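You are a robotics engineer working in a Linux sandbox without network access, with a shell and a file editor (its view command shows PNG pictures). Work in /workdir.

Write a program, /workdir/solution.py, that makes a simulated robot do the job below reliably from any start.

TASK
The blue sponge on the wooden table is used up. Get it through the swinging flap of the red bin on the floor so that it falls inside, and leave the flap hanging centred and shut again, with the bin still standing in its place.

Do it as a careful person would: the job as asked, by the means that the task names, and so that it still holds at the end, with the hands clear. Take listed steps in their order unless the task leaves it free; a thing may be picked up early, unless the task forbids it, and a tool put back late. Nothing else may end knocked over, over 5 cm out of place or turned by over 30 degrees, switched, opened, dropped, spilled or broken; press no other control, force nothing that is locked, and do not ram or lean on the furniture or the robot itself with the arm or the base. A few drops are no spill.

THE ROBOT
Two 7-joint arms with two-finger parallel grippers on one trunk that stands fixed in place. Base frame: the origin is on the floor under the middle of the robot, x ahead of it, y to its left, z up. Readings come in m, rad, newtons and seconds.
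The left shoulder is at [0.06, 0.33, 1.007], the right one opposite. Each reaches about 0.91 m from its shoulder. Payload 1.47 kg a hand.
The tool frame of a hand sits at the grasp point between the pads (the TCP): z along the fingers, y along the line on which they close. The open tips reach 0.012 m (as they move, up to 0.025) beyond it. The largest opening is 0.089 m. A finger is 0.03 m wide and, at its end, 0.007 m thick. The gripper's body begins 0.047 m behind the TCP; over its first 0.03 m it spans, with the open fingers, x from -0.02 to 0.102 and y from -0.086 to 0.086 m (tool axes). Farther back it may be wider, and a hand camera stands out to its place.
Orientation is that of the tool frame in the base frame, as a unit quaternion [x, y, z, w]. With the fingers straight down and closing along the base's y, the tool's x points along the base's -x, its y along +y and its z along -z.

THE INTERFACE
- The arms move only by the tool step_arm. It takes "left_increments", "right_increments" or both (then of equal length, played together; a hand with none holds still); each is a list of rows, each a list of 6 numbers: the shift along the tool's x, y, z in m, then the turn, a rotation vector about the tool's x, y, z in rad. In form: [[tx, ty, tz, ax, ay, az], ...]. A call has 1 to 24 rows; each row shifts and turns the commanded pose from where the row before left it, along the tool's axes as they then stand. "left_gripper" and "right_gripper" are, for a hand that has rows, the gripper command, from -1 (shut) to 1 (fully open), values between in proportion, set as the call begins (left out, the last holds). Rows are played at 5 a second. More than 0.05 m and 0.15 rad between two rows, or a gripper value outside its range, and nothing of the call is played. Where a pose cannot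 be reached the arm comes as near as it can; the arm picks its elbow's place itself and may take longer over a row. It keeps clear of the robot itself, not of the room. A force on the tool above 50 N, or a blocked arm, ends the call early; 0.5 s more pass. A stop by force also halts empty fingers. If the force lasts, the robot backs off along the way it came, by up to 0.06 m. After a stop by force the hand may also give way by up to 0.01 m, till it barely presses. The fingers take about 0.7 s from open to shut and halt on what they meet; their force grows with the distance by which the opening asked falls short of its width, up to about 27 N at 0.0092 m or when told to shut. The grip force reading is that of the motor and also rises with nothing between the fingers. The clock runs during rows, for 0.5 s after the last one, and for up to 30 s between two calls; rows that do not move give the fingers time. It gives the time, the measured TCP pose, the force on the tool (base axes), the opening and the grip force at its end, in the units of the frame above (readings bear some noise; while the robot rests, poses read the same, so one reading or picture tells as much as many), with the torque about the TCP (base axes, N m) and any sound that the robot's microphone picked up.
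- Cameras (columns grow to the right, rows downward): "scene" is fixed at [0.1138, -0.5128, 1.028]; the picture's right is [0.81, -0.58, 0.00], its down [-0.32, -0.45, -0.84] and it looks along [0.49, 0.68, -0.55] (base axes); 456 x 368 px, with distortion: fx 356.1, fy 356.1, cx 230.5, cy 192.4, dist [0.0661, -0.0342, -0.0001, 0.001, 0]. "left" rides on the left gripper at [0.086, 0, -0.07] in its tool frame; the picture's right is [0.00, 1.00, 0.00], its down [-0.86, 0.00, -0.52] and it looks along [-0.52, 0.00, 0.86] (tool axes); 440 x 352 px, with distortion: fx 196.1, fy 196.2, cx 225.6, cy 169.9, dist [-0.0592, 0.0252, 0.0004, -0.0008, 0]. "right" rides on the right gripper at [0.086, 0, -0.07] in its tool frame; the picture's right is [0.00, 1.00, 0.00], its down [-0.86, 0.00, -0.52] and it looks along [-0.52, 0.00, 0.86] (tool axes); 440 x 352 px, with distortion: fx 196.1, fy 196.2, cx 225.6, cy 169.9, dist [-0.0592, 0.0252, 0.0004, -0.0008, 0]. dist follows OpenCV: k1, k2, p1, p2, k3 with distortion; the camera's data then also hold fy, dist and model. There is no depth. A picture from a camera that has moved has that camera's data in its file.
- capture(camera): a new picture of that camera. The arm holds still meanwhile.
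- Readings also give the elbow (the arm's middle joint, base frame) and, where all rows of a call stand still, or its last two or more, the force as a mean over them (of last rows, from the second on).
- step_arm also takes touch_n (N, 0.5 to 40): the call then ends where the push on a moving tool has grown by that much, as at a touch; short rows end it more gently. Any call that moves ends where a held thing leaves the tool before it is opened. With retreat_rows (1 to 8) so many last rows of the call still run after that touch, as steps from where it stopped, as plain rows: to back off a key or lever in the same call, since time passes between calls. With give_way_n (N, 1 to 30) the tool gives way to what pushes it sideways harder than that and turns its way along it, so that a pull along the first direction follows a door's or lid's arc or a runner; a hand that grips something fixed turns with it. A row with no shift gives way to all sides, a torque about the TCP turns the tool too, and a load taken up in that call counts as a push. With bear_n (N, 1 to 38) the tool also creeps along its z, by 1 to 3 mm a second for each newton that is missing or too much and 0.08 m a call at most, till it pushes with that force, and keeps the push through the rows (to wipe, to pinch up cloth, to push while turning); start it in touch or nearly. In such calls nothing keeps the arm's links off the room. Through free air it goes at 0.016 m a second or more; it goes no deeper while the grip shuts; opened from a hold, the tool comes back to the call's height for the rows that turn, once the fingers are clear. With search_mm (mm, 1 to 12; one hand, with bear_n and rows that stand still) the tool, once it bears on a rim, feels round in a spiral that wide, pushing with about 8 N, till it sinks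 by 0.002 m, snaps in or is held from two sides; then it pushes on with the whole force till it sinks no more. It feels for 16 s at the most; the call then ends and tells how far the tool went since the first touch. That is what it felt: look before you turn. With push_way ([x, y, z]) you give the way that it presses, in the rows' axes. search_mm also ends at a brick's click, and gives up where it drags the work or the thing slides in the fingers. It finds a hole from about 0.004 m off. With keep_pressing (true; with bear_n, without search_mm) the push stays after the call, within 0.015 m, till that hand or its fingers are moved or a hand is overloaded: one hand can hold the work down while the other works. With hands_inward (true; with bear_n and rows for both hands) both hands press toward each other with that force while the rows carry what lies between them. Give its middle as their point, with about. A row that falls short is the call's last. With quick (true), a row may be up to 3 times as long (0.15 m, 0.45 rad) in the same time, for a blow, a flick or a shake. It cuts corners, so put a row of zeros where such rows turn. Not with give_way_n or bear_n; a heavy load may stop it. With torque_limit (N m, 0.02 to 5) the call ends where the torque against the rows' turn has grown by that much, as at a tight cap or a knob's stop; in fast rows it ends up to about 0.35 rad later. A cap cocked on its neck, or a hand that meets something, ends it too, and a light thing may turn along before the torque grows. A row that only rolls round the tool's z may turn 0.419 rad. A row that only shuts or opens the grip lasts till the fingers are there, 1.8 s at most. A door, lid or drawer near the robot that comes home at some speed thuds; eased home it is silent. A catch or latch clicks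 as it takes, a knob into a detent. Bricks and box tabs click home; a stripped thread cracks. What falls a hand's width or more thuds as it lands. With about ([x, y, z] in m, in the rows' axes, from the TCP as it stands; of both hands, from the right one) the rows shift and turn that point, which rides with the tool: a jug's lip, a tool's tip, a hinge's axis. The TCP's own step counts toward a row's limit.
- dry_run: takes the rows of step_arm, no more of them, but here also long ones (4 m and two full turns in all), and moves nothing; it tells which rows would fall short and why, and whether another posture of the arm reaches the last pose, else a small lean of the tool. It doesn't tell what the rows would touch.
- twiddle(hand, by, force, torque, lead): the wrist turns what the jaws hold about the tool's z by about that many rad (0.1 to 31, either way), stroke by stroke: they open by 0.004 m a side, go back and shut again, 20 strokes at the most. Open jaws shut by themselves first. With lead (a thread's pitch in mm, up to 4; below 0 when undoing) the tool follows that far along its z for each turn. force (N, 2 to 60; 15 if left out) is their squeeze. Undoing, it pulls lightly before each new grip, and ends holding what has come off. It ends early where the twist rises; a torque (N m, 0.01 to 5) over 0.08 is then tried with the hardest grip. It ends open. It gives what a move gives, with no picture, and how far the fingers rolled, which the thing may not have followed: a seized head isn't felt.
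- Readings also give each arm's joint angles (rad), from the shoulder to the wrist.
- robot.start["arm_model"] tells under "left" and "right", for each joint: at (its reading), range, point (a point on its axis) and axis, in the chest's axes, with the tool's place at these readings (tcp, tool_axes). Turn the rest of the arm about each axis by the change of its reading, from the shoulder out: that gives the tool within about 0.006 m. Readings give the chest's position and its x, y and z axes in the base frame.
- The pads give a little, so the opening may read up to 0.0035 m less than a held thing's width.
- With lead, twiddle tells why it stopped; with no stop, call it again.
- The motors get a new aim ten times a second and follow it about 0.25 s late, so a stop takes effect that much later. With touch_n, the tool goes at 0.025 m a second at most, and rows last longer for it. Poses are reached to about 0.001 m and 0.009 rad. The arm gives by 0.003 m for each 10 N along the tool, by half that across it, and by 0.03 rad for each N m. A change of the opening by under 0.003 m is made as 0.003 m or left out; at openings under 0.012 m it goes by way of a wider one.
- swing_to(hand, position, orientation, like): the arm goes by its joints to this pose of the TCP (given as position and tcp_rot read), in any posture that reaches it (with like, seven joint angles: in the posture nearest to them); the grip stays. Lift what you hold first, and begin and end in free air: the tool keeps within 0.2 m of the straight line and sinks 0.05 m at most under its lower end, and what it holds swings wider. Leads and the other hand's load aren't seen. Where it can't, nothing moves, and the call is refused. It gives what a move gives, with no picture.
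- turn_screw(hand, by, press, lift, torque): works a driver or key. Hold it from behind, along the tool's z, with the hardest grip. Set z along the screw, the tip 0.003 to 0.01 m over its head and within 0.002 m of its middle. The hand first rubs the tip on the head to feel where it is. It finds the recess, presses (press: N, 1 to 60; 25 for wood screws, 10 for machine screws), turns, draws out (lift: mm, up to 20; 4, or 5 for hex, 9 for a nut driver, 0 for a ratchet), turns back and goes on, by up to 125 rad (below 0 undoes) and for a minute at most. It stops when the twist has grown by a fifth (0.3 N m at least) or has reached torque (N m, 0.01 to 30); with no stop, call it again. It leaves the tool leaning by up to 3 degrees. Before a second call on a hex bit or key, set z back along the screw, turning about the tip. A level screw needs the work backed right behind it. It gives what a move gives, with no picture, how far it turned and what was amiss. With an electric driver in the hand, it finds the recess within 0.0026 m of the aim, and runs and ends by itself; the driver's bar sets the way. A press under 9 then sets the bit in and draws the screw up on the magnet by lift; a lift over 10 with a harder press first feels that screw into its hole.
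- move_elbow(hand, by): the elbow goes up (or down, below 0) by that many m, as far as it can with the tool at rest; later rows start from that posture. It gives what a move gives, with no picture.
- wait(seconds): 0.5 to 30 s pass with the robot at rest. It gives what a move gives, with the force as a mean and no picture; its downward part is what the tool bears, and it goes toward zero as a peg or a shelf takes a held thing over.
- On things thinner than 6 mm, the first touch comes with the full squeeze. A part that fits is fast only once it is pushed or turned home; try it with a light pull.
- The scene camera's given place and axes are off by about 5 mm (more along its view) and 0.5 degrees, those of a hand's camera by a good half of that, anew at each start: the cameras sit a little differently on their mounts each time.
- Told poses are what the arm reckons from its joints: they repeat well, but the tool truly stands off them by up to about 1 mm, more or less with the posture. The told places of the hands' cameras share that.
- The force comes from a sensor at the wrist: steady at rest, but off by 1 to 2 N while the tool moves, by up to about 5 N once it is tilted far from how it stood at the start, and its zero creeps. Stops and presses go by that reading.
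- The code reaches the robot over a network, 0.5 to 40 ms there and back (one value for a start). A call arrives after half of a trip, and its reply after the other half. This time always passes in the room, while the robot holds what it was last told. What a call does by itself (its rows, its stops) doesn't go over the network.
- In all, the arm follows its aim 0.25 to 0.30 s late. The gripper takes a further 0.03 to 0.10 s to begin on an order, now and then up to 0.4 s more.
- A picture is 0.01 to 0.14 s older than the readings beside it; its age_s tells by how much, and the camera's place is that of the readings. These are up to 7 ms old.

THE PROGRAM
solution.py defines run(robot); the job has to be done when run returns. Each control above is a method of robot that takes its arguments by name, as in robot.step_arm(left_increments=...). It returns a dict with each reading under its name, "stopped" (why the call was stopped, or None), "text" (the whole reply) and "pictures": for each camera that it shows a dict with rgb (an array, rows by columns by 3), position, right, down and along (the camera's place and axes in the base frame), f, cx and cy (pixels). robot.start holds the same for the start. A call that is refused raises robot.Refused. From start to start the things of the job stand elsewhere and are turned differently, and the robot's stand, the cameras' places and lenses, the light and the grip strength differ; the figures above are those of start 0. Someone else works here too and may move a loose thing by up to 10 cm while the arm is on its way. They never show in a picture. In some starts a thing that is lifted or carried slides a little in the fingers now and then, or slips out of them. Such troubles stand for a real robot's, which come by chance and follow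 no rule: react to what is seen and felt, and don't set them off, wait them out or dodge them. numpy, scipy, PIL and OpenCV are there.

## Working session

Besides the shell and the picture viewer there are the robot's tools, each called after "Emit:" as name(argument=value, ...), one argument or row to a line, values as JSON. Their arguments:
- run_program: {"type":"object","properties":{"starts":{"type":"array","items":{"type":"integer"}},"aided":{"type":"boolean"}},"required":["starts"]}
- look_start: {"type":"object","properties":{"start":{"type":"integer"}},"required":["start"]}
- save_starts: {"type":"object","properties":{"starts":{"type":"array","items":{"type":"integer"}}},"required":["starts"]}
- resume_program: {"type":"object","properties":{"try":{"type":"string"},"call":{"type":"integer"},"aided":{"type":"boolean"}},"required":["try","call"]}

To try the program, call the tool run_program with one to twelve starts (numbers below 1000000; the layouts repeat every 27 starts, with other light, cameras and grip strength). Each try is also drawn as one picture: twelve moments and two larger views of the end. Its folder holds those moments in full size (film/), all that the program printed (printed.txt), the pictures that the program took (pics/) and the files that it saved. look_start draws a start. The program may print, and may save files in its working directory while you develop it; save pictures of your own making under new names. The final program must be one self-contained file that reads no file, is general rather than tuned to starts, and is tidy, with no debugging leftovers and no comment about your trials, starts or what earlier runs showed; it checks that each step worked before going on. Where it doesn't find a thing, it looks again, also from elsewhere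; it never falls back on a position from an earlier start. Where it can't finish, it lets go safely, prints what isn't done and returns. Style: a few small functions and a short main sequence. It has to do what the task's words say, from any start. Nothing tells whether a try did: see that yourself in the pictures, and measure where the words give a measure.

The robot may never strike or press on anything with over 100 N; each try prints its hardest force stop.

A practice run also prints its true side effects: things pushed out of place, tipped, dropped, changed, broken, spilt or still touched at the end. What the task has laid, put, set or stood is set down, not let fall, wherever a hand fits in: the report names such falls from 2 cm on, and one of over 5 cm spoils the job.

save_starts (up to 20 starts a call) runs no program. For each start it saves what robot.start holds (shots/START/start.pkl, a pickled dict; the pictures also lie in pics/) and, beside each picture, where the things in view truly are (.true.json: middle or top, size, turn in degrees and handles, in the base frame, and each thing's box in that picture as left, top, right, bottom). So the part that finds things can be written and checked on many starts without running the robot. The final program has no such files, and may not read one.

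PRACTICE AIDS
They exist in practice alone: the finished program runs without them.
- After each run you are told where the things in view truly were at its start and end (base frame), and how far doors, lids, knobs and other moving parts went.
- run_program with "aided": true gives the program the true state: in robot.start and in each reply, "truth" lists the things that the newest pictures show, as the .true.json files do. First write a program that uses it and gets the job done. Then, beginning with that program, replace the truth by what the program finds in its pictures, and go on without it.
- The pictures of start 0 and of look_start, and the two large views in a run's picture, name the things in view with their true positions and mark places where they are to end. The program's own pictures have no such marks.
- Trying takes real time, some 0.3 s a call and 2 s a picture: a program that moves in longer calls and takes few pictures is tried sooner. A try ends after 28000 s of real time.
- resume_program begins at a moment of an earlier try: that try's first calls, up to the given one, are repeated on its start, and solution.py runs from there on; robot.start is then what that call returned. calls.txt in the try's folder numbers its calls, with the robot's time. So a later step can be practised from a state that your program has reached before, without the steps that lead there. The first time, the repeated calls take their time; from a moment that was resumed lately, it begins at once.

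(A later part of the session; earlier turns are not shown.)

View /workdir/dev/v.png

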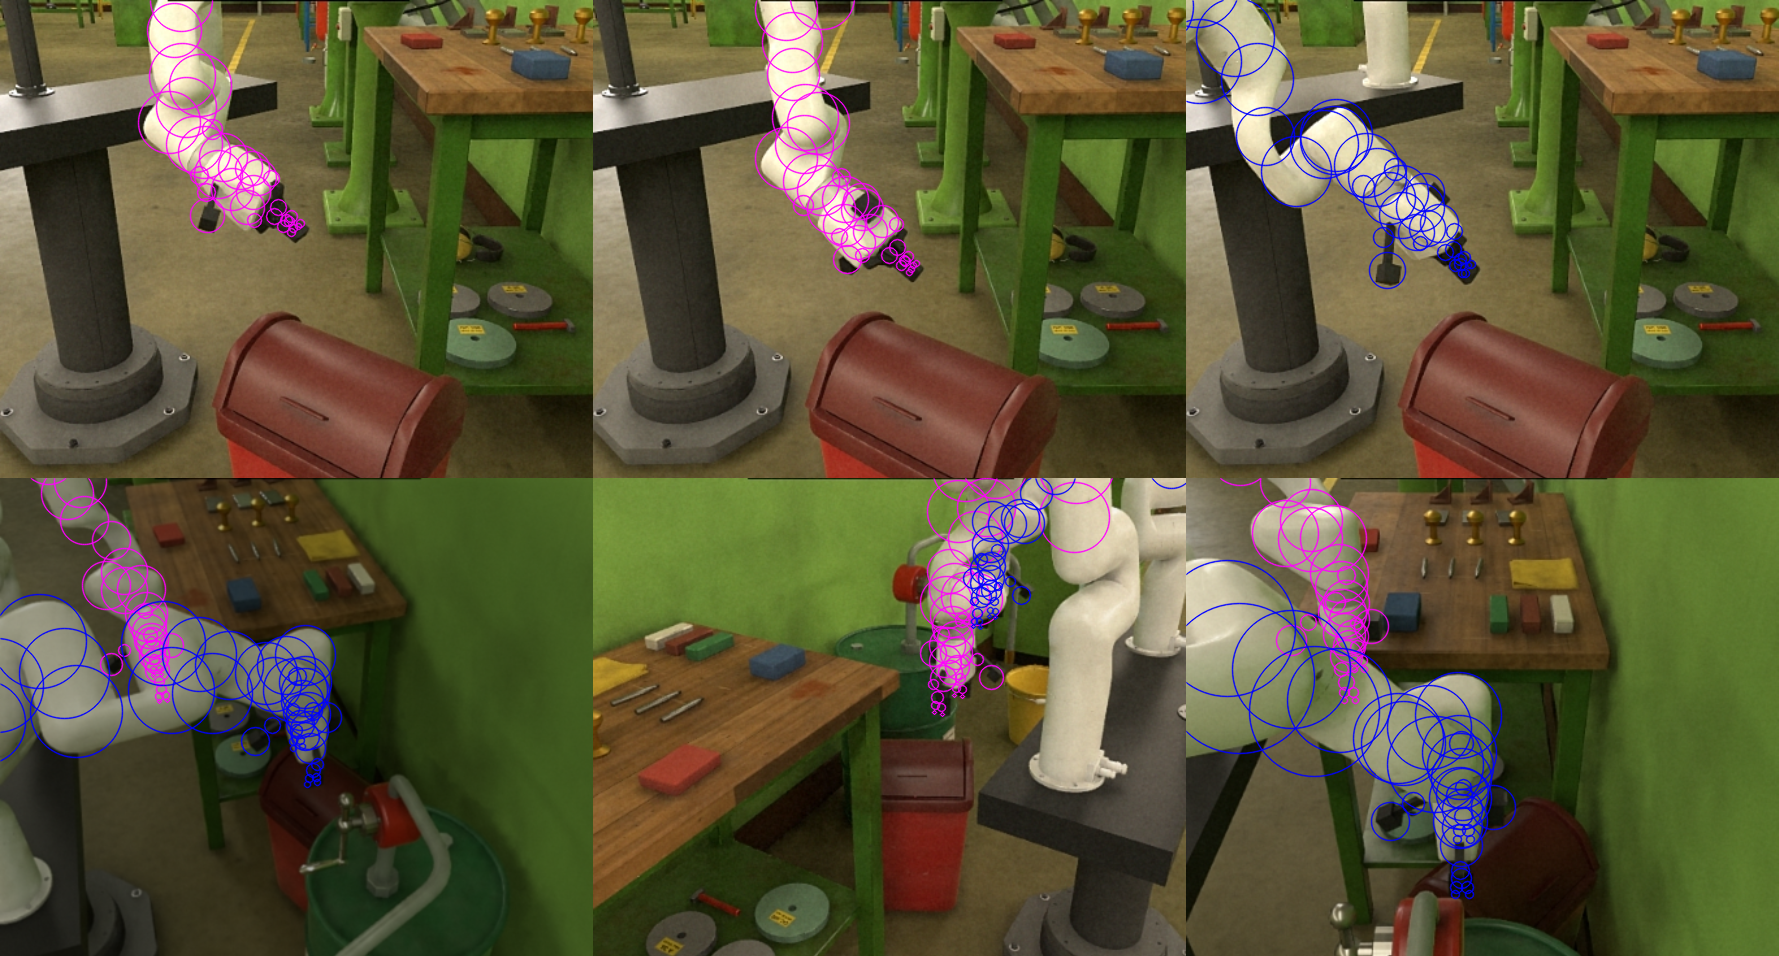

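```bash
cd /workdir; ls -la . dev; cat dev/p0_head.py; cat dev/p2_plan.py
```

```text
.:
total 36
drwxr-xr-x  7 agent agent 4096 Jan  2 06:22 .
drwxr-xr-x 22 root  root  4096 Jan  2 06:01 ..
drwxr-xr-x  2 agent agent 4096 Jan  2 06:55 dev
drwxr-xr-x  2 agent agent 4096 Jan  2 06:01 pics
drwxr-xr-x  8 agent agent 4096 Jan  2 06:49 runs
drwxr-xr-x 42 agent agent 4096 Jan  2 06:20 shots
-rw-r--r--  1 agent agent 6159 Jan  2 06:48 solution.py
drwxr-xr-x  3 agent agent 4096 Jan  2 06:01 start0

dev:
total 11432
drwxr-xr-x 2 agent agent    4096 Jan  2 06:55 .
drwxr-xr-x 7 agent agent    4096 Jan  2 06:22 ..
-rw-r--r-- 1 agent agent    5238 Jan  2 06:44 base.py
-rw-r--r-- 1 agent agent     772 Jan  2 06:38 binP.pkl
-rw-r--r-- 1 agent agent    1055 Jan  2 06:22 e1.py
-rw-r--r-- 1 agent agent    1577 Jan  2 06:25 e2.py
-rw-r--r-- 1 agent agent    2018 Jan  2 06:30 e3.py
-rw-r--r-- 1 agent agent    1316 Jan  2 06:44 e4.py
-rw-r--r-- 1 agent agent     921 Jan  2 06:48 e5.py
-rw-r--r-- 1 agent agent    1884 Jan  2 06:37 fit.py
-rw-r--r-- 1 agent agent    2865 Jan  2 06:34 geo.py
-rw-r--r-- 1 agent agent    1593 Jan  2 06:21 kin.py
-rw-r--r-- 1 agent agent     545 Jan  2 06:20 ls.py
-rw-r--r-- 1 agent agent     758 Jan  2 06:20 mont.py
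-rw-r--r-- 1 agent agent    2339 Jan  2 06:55 p0_head.py
-rw-r--r-- 1 agent agent   16254 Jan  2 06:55 p2_plan.py
-rw-r--r-- 1 agent agent 2196082 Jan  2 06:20 scene0.png
-rw-r--r-- 1 agent agent 2195234 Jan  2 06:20 scene1.png
-rw-r--r-- 1 agent agent 2258513 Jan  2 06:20 scene2.png
-rw-r--r-- 1 agent agent     446 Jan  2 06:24 showlog.py
-rw-r--r-- 1 agent agent     695 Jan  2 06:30 t1.py
-rw-r--r-- 1 agent agent     323 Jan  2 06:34 t2.py
-rw-r--r-- 1 agent agent     556 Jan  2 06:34 t3.py
-rw-r--r-- 1 agent agent    2746 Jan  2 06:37 t4.py
-rw-r--r-- 1 agent agent    1202 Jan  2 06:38 t5.py
-rw-r--r-- 1 agent agent     857 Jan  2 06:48 t6.py
-rw-r--r-- 1 agent agent    1059 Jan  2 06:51 t7.py
-rw-r--r-- 1 agent agent     738 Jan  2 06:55 t8.py
-rw-r--r-- 1 agent agent    1202 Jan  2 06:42 tp.py
-rw-r--r-- 1 agent agent 2423691 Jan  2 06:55 v.png
-rw-r--r-- 1 agent agent 2501279 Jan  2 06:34 v1.png
"""Put the used blue sponge into the red swing-top bin and centre its flap again.

The flap has a friction hinge, so an empty hand pushes it open, the sponge is let
go in the gap, and the flap's raised half is pushed back until it hangs centred.
"""
from collections import namedtuple
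from itertools import product

import cv2
import numpy as np
from scipy.ndimage import map_coordinates
from scipy.optimize import least_squares
from scipy.spatial import cKDTree
from scipy.spatial.transform import Rotation

HANDS = ("left", "right")
UP = np.array([0.0, 0.0, 1.0])
OPEN = 0.089
TIP_REACH = 0.025
FAILS = -25
RANDOM = np.random.default_rng(0)
TABLE_Z = 0.82
PIVOT_Z = 0.484
SPONGE = np.array([0.097, 0.062, 0.035])
FLAP_STOP = np.radians(62)


class GiveUp(Exception):
    """A step could not be done."""


# ---------------------------------------------------------------- shapes

def unit(v):
    return v / np.linalg.norm(v, axis=-1, keepdims=True)


def other_hand(hand):
    return HANDS[1 - HANDS.index(hand)]


def apply(matrices, vectors):
    return (matrices @ vectors[..., None])[..., 0]


def turn(axis, angle):
    """Rotation matrices about a unit axis."""
    cross, angle = np.cross(np.eye(3), axis), np.asarray(angle)[..., None, None]
    return np.eye(3) + np.sin(angle) * cross + (1 - np.cos(angle)) * (cross @ cross)


def to_base(points, place):
    """Points of a thing that stands at place = (x, y, yaw, ...), in the base frame."""
    return points @ turn(UP, place[2]).T + [place[0], place[1], 0]


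def to_local(points, place):
    return (points - [place[0], place[1], 0]) @ turn(UP, place[2])


def corners(low, high):
    return np.array(list(product(*zip(low, high))), float)


def dome(v):
    """Height of the shut flap over its pivot, at v to the side of it."""
    s = (v / 0.109) ** 2
    return 0.0046 - 0.0806 * s * (0.525 + 0.958 * s - 0.483 * s * s)


def swung(points, angle):
    """Points of the flap (along, across, over the pivot) in the bin's frame."""
    return points @ turn([1, 0, 0], angle).T + PIVOT_Z * UP


# Edges of the shut fingers, from the middle of their tips.
FINGERTIPS = np.array([(x, y * half, z) for x in (-0.015, 0, 0.015) for y in (-1, 0, 1)
                       for half, z in ((0.007, 0), (0.013, -0.012), (0.013, -0.035))])
Sponge = namedtuple("Sponge", "place size")


# ---------------------------------------------------------------- arms and obstacles

# Boxes (low corner, high corner, rounding in plan). The furniture is given from the
# table's near corner, with x toward the wall and y along the table's front.
FURNITURE = [
    ((0, 0, 0.778), (0.56, 1.0, TABLE_Z), 0),        # table top
    ((0.025, 0.025, 0.72), (0.535, 1.0, 0.78), 0),   # apron
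    ((0.02, 0.02, 0), (0.075, 0.075, 0.78), 0),      # front leg
    ((0.485, 0.02, 0), (0.54, 0.075, 0.78), 0),      # back leg
    ((0.05, 0.45, 0.8), (0.56, 1.0, 0.92), 0),       # tools on the table
    ((0.60, -2, 0), (1, 2, 3), 0),                   # wall
    ((0.35, -0.59, 0), (0.35, -0.59, 0.62), 0.2),    # drum
    ((0.14, -0.65, 0.6), (0.39, -0.52, 0.97), 0),    # pump and crank
    ((0.05, -0.9, 0.5), (0.3, -0.65, 0.97), 0),      # hose
]
ROBOT_STAND = [((-0.2, -0.48, 0.67), (0.17, 0.48, 0.75), 0), ((0, 0, 0), (0, 0, 0.7), 0.09),
               ((0.06, 0.33, 0.7), (0.06, 0.33, 1.06), 0.08)]
BIN_WALLS = [((0, 0.11, 0), (0.16, 0.13, 0.408), 0), ((0.136, 0, 0), (0.16, 0.13, 0.408), 0)]

# Balls round the right arm's links, from the shoulder, with all joints at zero:
# (joint that carries it, x, y, z, radius).
LINK_BALLS = np.array([
    (2, 0, 0, 0.16, 0.052), (2, 0, 0.01, 0.23, 0.055), (2, 0.04, 0.035, 0.285, 0.055),
    (3, 0.052, -0.015, 0.293, 0.052), (3, 0.052, -0.065, 0.293, 0.052),
    (3, -0.02, -0.065, 0.375, 0.052), (3, -0.025, 0, 0.385, 0.052),
    (3, -0.025, -0.06, 0.45, 0.052), (3, -0.025, 0, 0.455, 0.05),
    (4, -0.025, -0.01, 0.51, 0.048), (4, -0.025, -0.05, 0.57, 0.04),
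    (5, -0.025, -0.046, 0.636, 0.05), (5, -0.025, 0.015, 0.636, 0.05),
    (5, -0.065, 0.01, 0.64, 0.048), (5, -0.1, 0, 0.635, 0.05), (5, -0.101, 0, 0.69, 0.045)])
JOINT_LOW = np.array([-2.0, -1.4, -2.4, 0.6, -2.7, -1.4, -2.95])
JOINT_HIGH = np.array([2.4, 1.95, 2.4, 2.75, 2.7, 1.8, 2.95])
PARKED = np.array([-0.5, -0.8, 0, 2.3, 0, 1.2, 0])
AMPLE = 0.03


def hand_balls(opening, loaded):
    """The hand as balls (x, y, z, radius) in the tool frame, the fingers' eight first."""
    y, spread = opening / 2, opening / OPEN
    z = TIP_REACH - 0.013 * spread ** 2
    half = [(-0.009, y + 0.004, z - 0.006, 0.006), (0.009, y + 0.004, z - 0.006, 0.006),
            (-0.007, y + 0.006, z - 0.022, 0.009), (0.007, y + 0.006, z - 0.022, 0.009),
            (0, y + 0.011, z - 0.045, 0.013),
            (0, 0.047 + 0.028 * spread, -0.048 - 0.022 * spread, 0.012),
            (0, 0.033, -0.068, 0.027), (0, 0.025, -0.103, 0.034), (0, 0.018, -0.135, 0.038),
            (0, 0.048, -0.168, 0.016)]
    middle = [(0, 0, -0.068, 0.027), (0, 0, -0.17, 0.041), (-0.04, 0, -0.103, 0.028),
              (0.092, 0, -0.078, 0.025), (0.06, 0, -0.11, 0.014)]
    load = [(x, 0, 0.015, 0.045) for x in (-0.025, 0.025)] if loaded else []
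    return np.array([(a, b * s, c, r) for a, b, c, r in half for s in (1, -1)] + middle + load)


class Arm:
    """Kinematics of one arm, for whole batches of postures q."""

    def __init__(self, start, hand):
        model, chest = start["arm_model"][hand], np.array(start["chest position"])
        self.hand, self.at = hand, np.array(model["at"])
        self.axes, self.pivots = unit(np.array(model["axis"])), model["point"] + chest
        self.tcp, self.tool_axes = model["tcp"] + chest, np.array(model["tool_axes"]).T
        self.carriers = LINK_BALLS[:, 0].astype(int)
        R, shift = (a[self.carriers] for a in self.frames(np.zeros(7)))
        at_zero = LINK_BALLS[:, 1:4] * [1, -np.sign(self.pivots[0, 1]), 1] + self.pivots[0]
        self.link_points = apply(np.swapaxes(R, -1, -2), at_zero - shift)

    def frames(self, q):
        R, shift, frames = np.eye(3), np.zeros(3), []
        for i, (axis, pivot) in enumerate(zip(self.axes, self.pivots)):
            joint = turn(axis, q[..., i] - self.at[i])
            shift = shift + apply(R, pivot - joint @ pivot)
            R = R @ joint
            frames.append((R, shift))
        return np.stack([f[0] for f in frames], -3), np.stack([f[1] for f in frames], -2)

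    def tool(self, q, frames=None):
        R, shift = frames or self.frames(q)
        return R[..., 6, :, :] @ self.tcp + shift[..., 6, :], R[..., 6, :, :] @ self.tool_axes

    def balls(self, q, opening=0.0, loaded=False):
        """Centres and radii of balls round hand and links."""
        R, shift = frames = self.frames(q)
        p, tool = self.tool(q, frames)
        hand = hand_balls(opening, loaded)
        links = apply(R[..., self.carriers, :, :], self.link_points) + shift[..., self.carriers, :]
        centres = np.concatenate([p[..., None, :] + hand[:, :3] @ np.swapaxes(tool, -1, -2), links], -2)
        return centres, np.r_[hand[:, 3], LINK_BALLS[:, 4]]

    def reach(self, q, aim, tool=None, steps=5):
        """Least joint change, as the robot makes it, that puts the TCP at aim.

        aim may be a function of the tool's axes; these stay free unless tool is given.
        Gives the postures and by how much they miss.
        """
        for step in range(steps + 1):
            R, shift = frames = self.frames(q)
            p, now = self.tool(q, frames)
            miss = (aim(now) if callable(aim) else aim) - p
            axes = apply(R, self.axes)
            J = np.cross(axes, p[:, None] - apply(R, self.pivots) - shift)
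            if tool is not None:
                twist = Rotation.from_matrix(tool @ np.swapaxes(now, -1, -2)).as_rotvec()
                miss, J = np.c_[miss, 0.3 * twist], np.concatenate([J, 0.3 * axes], -1)
            if step == steps:
                return q, np.linalg.norm(miss, axis=1)
            damped = np.swapaxes(J, 1, 2) @ J + 5e-5 * np.eye(J.shape[2])
            change = (J @ np.linalg.solve(damped, miss[..., None]))[..., 0]
            change /= np.maximum(np.abs(change).max(1, keepdims=True) / 0.5, 1)
            q = np.clip(q + change, JOINT_LOW, JOINT_HIGH)


def box_distance(points, boxes):
    nearest = np.inf
    x, y, z = np.moveaxis(points, -1, 0)
    for low, high, rounding in boxes:
        dx, dy, dz = (np.maximum(np.maximum(a - c, c - b), 0) for a, b, c in zip(low, high, (x, y, z)))
        flat = np.maximum(np.sqrt(dx * dx + dy * dy) - rounding, 0)
        nearest = np.minimum(nearest, flat * flat + dz * dz)
    return np.sqrt(nearest)


def bin_distances(points, place, flap):
    """Distances to the bin's fixed parts and to its flap, both domes taken as arcs."""
    local = to_local(points, place)
    u, v, w = np.abs(local[..., 0]), local[..., 1], local[..., 2] - PIVOT_Z
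    arch = np.hypot(np.maximum(np.hypot(v, w + 0.11) - 0.121, 0),
                    np.maximum(np.abs(u - 0.147) - 0.011, 0))
    frame = np.minimum(arch, box_distance(np.abs(local), BIN_WALLS))
    cos, sin = np.cos(flap), np.sin(flap)
    v, w = np.abs(v * cos + w * sin), w * cos - v * sin + 0.109
    shell = np.where(np.arctan2(v, w) < 1.28, np.hypot(v, w) - 0.113, np.hypot(v - 0.109, w - 0.033))
    return frame, np.hypot(shell, np.maximum(u - 0.13, 0))


class Room:
    """The arms, and where table and bin stand: (x, y, yaw), the bin's with the flap's angle."""

    def __init__(self, start, table, bin_place):
        self.arms = {hand: Arm(start, hand) for hand in HANDS}
        self.table, self.bin = table, bin_place

    def margin(self, hand, q, opening=0.0, loaded=False, flap=None, touching=None, other=PARKED):
        """Room to spare (m) in these postures; below zero a posture won't do."""
        centres, radii = self.arms[hand].balls(q, opening, loaded)
        angle = np.asarray(self.bin[3] if flap is None else flap)[..., None]
        frame, shell = (2 * (d - radii - 0.004) for d in bin_distances(centres, self.bin, angle))
        furniture = box_distance(to_local(centres, self.table), FURNITURE) - radii - 0.01
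        if touching:
            {"flap": shell, "table": furniture}[touching][..., :8] = AMPLE
        stand = box_distance(np.abs(centres), ROBOT_STAND) - radii - 0.01
        stand[..., -len(LINK_BALLS):3 - len(LINK_BALLS)] = AMPLE
        second, second_radii = self.arms[other_hand(hand)].balls(other)
        apart = cKDTree(second).query(centres, distance_upper_bound=0.2)[0] - radii - 0.08
        return np.minimum(np.min([furniture, stand, frame, shell, apart], axis=(0, -1)), AMPLE)


# ---------------------------------------------------------------- planning

Plan = namedtuple("Plan", "score hand path")


def worth(margin, path, miss=0.0):
    """Score of paths by their least margin, joint ends included; under FAILS they won't do."""
    ends = 0.06 * np.minimum(path - JOINT_LOW, JOINT_HIGH - path).min((1, 2))
    jumps = 0.1 * (0.9 - np.abs(np.diff(path, axis=1, prepend=path[:, :1])).max((1, 2)))
    margin = np.where(miss < 0.001, np.min([margin, ends + 1e-4, jumps], axis=0), np.minimum(margin, 0) - miss)
    return np.where(margin > 0, np.log(np.abs(margin) + 0.002), FAILS - 10 + 100 * margin)


def search(hand, judge, low=(), high=(), count=500, rounds=9):
    """Evolves a posture and further numbers between low and high for the best path.

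    judge gives scores and paths for a batch of postures and of such numbers.
    """
    low, high = np.r_[JOINT_LOW, low], np.r_[JOINT_HIGH, high]
    genes = RANDOM.uniform(low, high, (3 * count, len(low)))
    genes[:, :7] = RANDOM.normal([0.4, 0.8, 0, 1.4, 0, 0.3, 0], [0.4, 0.4, 0.8, 0.5, 0.9, 0.5, 1.6],
                                 (3 * count, 7))
    for spread in np.geomspace(0.12, 0.012, rounds):
        genes = np.clip(genes, low, high)
        scores, paths = judge(genes[:, :7], *genes[:, 7:].T)
        order = np.argsort(-scores)
        genes[:, :7] = paths[:, paths.shape[1] // 2]
        best = genes[order[:count // 12]]
        noise = spread * (high - low) * RANDOM.normal(size=(count, len(low))) * RANDOM.random((count, 1))
        genes = np.r_[best, best[RANDOM.integers(len(best), size=count)] + noise]
    return Plan(scores[order[0]], hand, paths[order[0]])


def best_of(plans):
    return max(plans, key=lambda plan: plan.score)


def plan_push(room, hand, start, end):
    """Shut fingertips come to one spot of the flap, follow it from start to end and leave."""
    arm, side = room.arms[hand], np.sign(start - end)
    angles = np.linspace(start, end, 5)
    stages = [(start, 0.015, 0.05), (start, 0.015, 0), *((a, 0, 0) for a in angles),
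              (end, 0.015, 0), (end, 0.015, 0.07)]

    def judge(q, along, across):
        across = side * across
        slope = (dome(across + 0.001) - dome(across - 0.001)) / 0.002
        spot = np.c_[along, across, dome(across)]
        normal = unit(np.c_[0 * slope, -slope, 1 + 0 * slope])
        levers = []

        def aim(tool, angle, off, back):
            axes = turn(UP, room.bin[2]) @ turn([1, 0, 0], angle)
            n, tangent = normal @ axes.T, np.cross(normal, [1, 0, 0]) @ axes.T
            tips = FINGERTIPS @ np.swapaxes(tool, 1, 2)
            aside = apply(tips, tangent)
            height = apply(tips, n) + aside ** 2 / 0.2
            levers.append(side * (across + aside[np.arange(len(n)), height.argmin(1)]))
            touch = to_base(swung(spot, angle), room.bin) + (off - height.min(1))[:, None] * n
            return touch - TIP_REACH * tool[:, :, 2] + back * unit(UP - tool[:, :, 2])

        path, miss, lever = np.zeros((len(q), len(stages), 7)), 0, np.inf
        for i, seed in [(4, None), (3, 4), (2, 3), (1, 2), (0, 1), (5, 4), (6, 5), (7, 6), (8, 7)]:
            path[:, i], missed = arm.reach(q if seed is None else path[:, seed],
                                           lambda tool: aim(tool, *stages[i]), steps=3 if seed else 8)
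            miss, lever = np.maximum(miss, missed), np.minimum(lever, levers[-1])
        margin = room.margin(hand, path, flap=[s[0] for s in stages], touching="flap").min(1)
        return worth(margin, path, miss) + 2 * np.log(np.clip(lever, 0.005, 0.06) / 0.06), path

    return search(hand, judge, (-0.11, 0.025), (0.11, 0.068))


def plan_drop(room, hand, held, flap):
    """The sponge (corners in the tool frame) comes down into the middle of the gap."""
    arm, side = room.arms[hand], -np.sign(flap)
    v = side * np.linspace(0, 0.109, 20)
    inner, outer = (side * swung(np.c_[0 * v, v, dome(v)], flap)[:, 1]).max() + 0.002, 0.111

    def extent(tool):
        body = held @ np.swapaxes(turn(UP, -room.bin[2]) @ tool, 1, 2)
        return body.min(1), body.max(1)

    def judge(q, along, bottom):
        def aim(tool):
            low, high = extent(tool)
            middle = np.c_[along, 0 * along + side * (inner + outer) / 2] - (low + high)[:, :2] / 2
            return to_base(np.c_[middle, bottom - low[:, 2]], room.bin)

        q, miss = arm.reach(q, aim, steps=8)
        p, tool = arm.tool(q)
        path = [q]
        for rise in (0.04, 0.09):
            q, missed = arm.reach(q, p + rise * UP, tool)
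            path, miss = [q] + path, np.maximum(miss, missed)
        path = np.stack(path, 1)
        margin = np.minimum(room.margin(hand, path, 0.055, flap=flap).min(1),
                            room.margin(hand, path, OPEN, flap=flap).min(1))
        margin = np.minimum(margin, room.margin(hand, path[:, 0], 0.055, True, flap))
        size = np.subtract(*extent(tool)[::-1])
        play = np.minimum(outer - inner - size[:, 1], 0.22 - 2 * np.abs(along) - size[:, 0]) / 2
        fit = 150 * np.minimum(play, 0.013) - 12 * (bottom - 0.4) - 2
        return worth(np.minimum(margin, 3 * (play + 0.004)), path, miss) + fit, path

    return search(hand, judge, (-0.07, 0.385), (0.07, 0.5))


def plan_grasp(room, hand, sponge):
    """Open fingers come round the sponge: from above its middle if that is within reach."""
    arm = room.arms[hand]
    length = turn(UP, sponge.place[2])[:, 0]

    def judge(q, tilt, twist, shift):
        tilt, shift = np.maximum(tilt, 0), np.maximum(shift, 0)
        twist = twist * shift / 0.05
        ahead = length * np.sign(length[:2] @ (sponge.place[:2] - arm.pivots[0, :2]))
        closing = turn(UP, twist) @ np.cross(ahead, UP)
        z = np.sin(tilt)[:, None] * np.cross(UP, closing) - np.cos(tilt)[:, None] * UP
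        closing = closing * np.where(np.abs(q[:, 6:]) < 1.6, 1, -1)
        tool = np.stack([np.cross(closing, z), closing, z], -1)
        height = np.maximum(0.005 + 0.022 * np.cos(tilt) + 0.015 * np.sin(tilt), sponge.size[2] - 0.015)
        p = np.c_[sponge.place[:2] - np.outer(shift, ahead[:2]), TABLE_Z + height]
        path, miss = [], 0
        for back in (0, 0.05, 0.11):
            q, missed = arm.reach(q, p + back * unit(UP - z), tool, steps=5 if path else 12)
            path, miss = [q] + path, np.maximum(miss, missed)
        path = np.stack(path, 1)
        margin = room.margin(hand, path, OPEN, touching="table").min(1)
        return worth(np.minimum(margin, 0.012), path, miss) - 2 * tilt - 120 * shift - np.abs(twist), path

    return search(hand, judge, (-0.3, -0.35, -0.03), (1.3, 0.35, sponge.size[0] / 2 + 0.008))


def plan_route(room, hand, start, goal, **state):
    """Postures between which the joints can turn evenly without touching anything."""
    arm = room.arms[hand]
    share = np.linspace(0, 1, 14)[:, None]
    wanted = np.interp(np.arange(28), (0, 4, 23, 27), (room.margin(hand, start, **state) - 0.003, 0.025,
                                                      0.025, room.margin(hand, goal, **state) - 0.003))

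    def judge(via):
        postures = np.concatenate([start + share * (via - start)[:, None],
                                   via[:, None] + share * (goal - via)[:, None]], 1)
        margin = room.margin(hand, postures, **state)
        lack = np.maximum(wanted - margin, 0).max(1)
        blocked = (margin < np.minimum(wanted, 0)).any(1)
        way = np.linalg.norm(np.diff(arm.tool(postures)[0], axis=1), axis=2).sum(1)
        turns = np.linalg.norm(via - start, axis=1) + np.linalg.norm(goal - via, axis=1)
        return (FAILS - 10) * blocked - 150 * lack - way - 0.3 * turns, via[:, None]

    middle = (start + goal) / 2
    direct = Plan(judge(middle[None])[0][0], hand, middle[None])
    plan = best_of([direct, search(hand, judge, count=120, rounds=7)])
    return plan._replace(path=np.array([start, plan.path[0], goal]))
```

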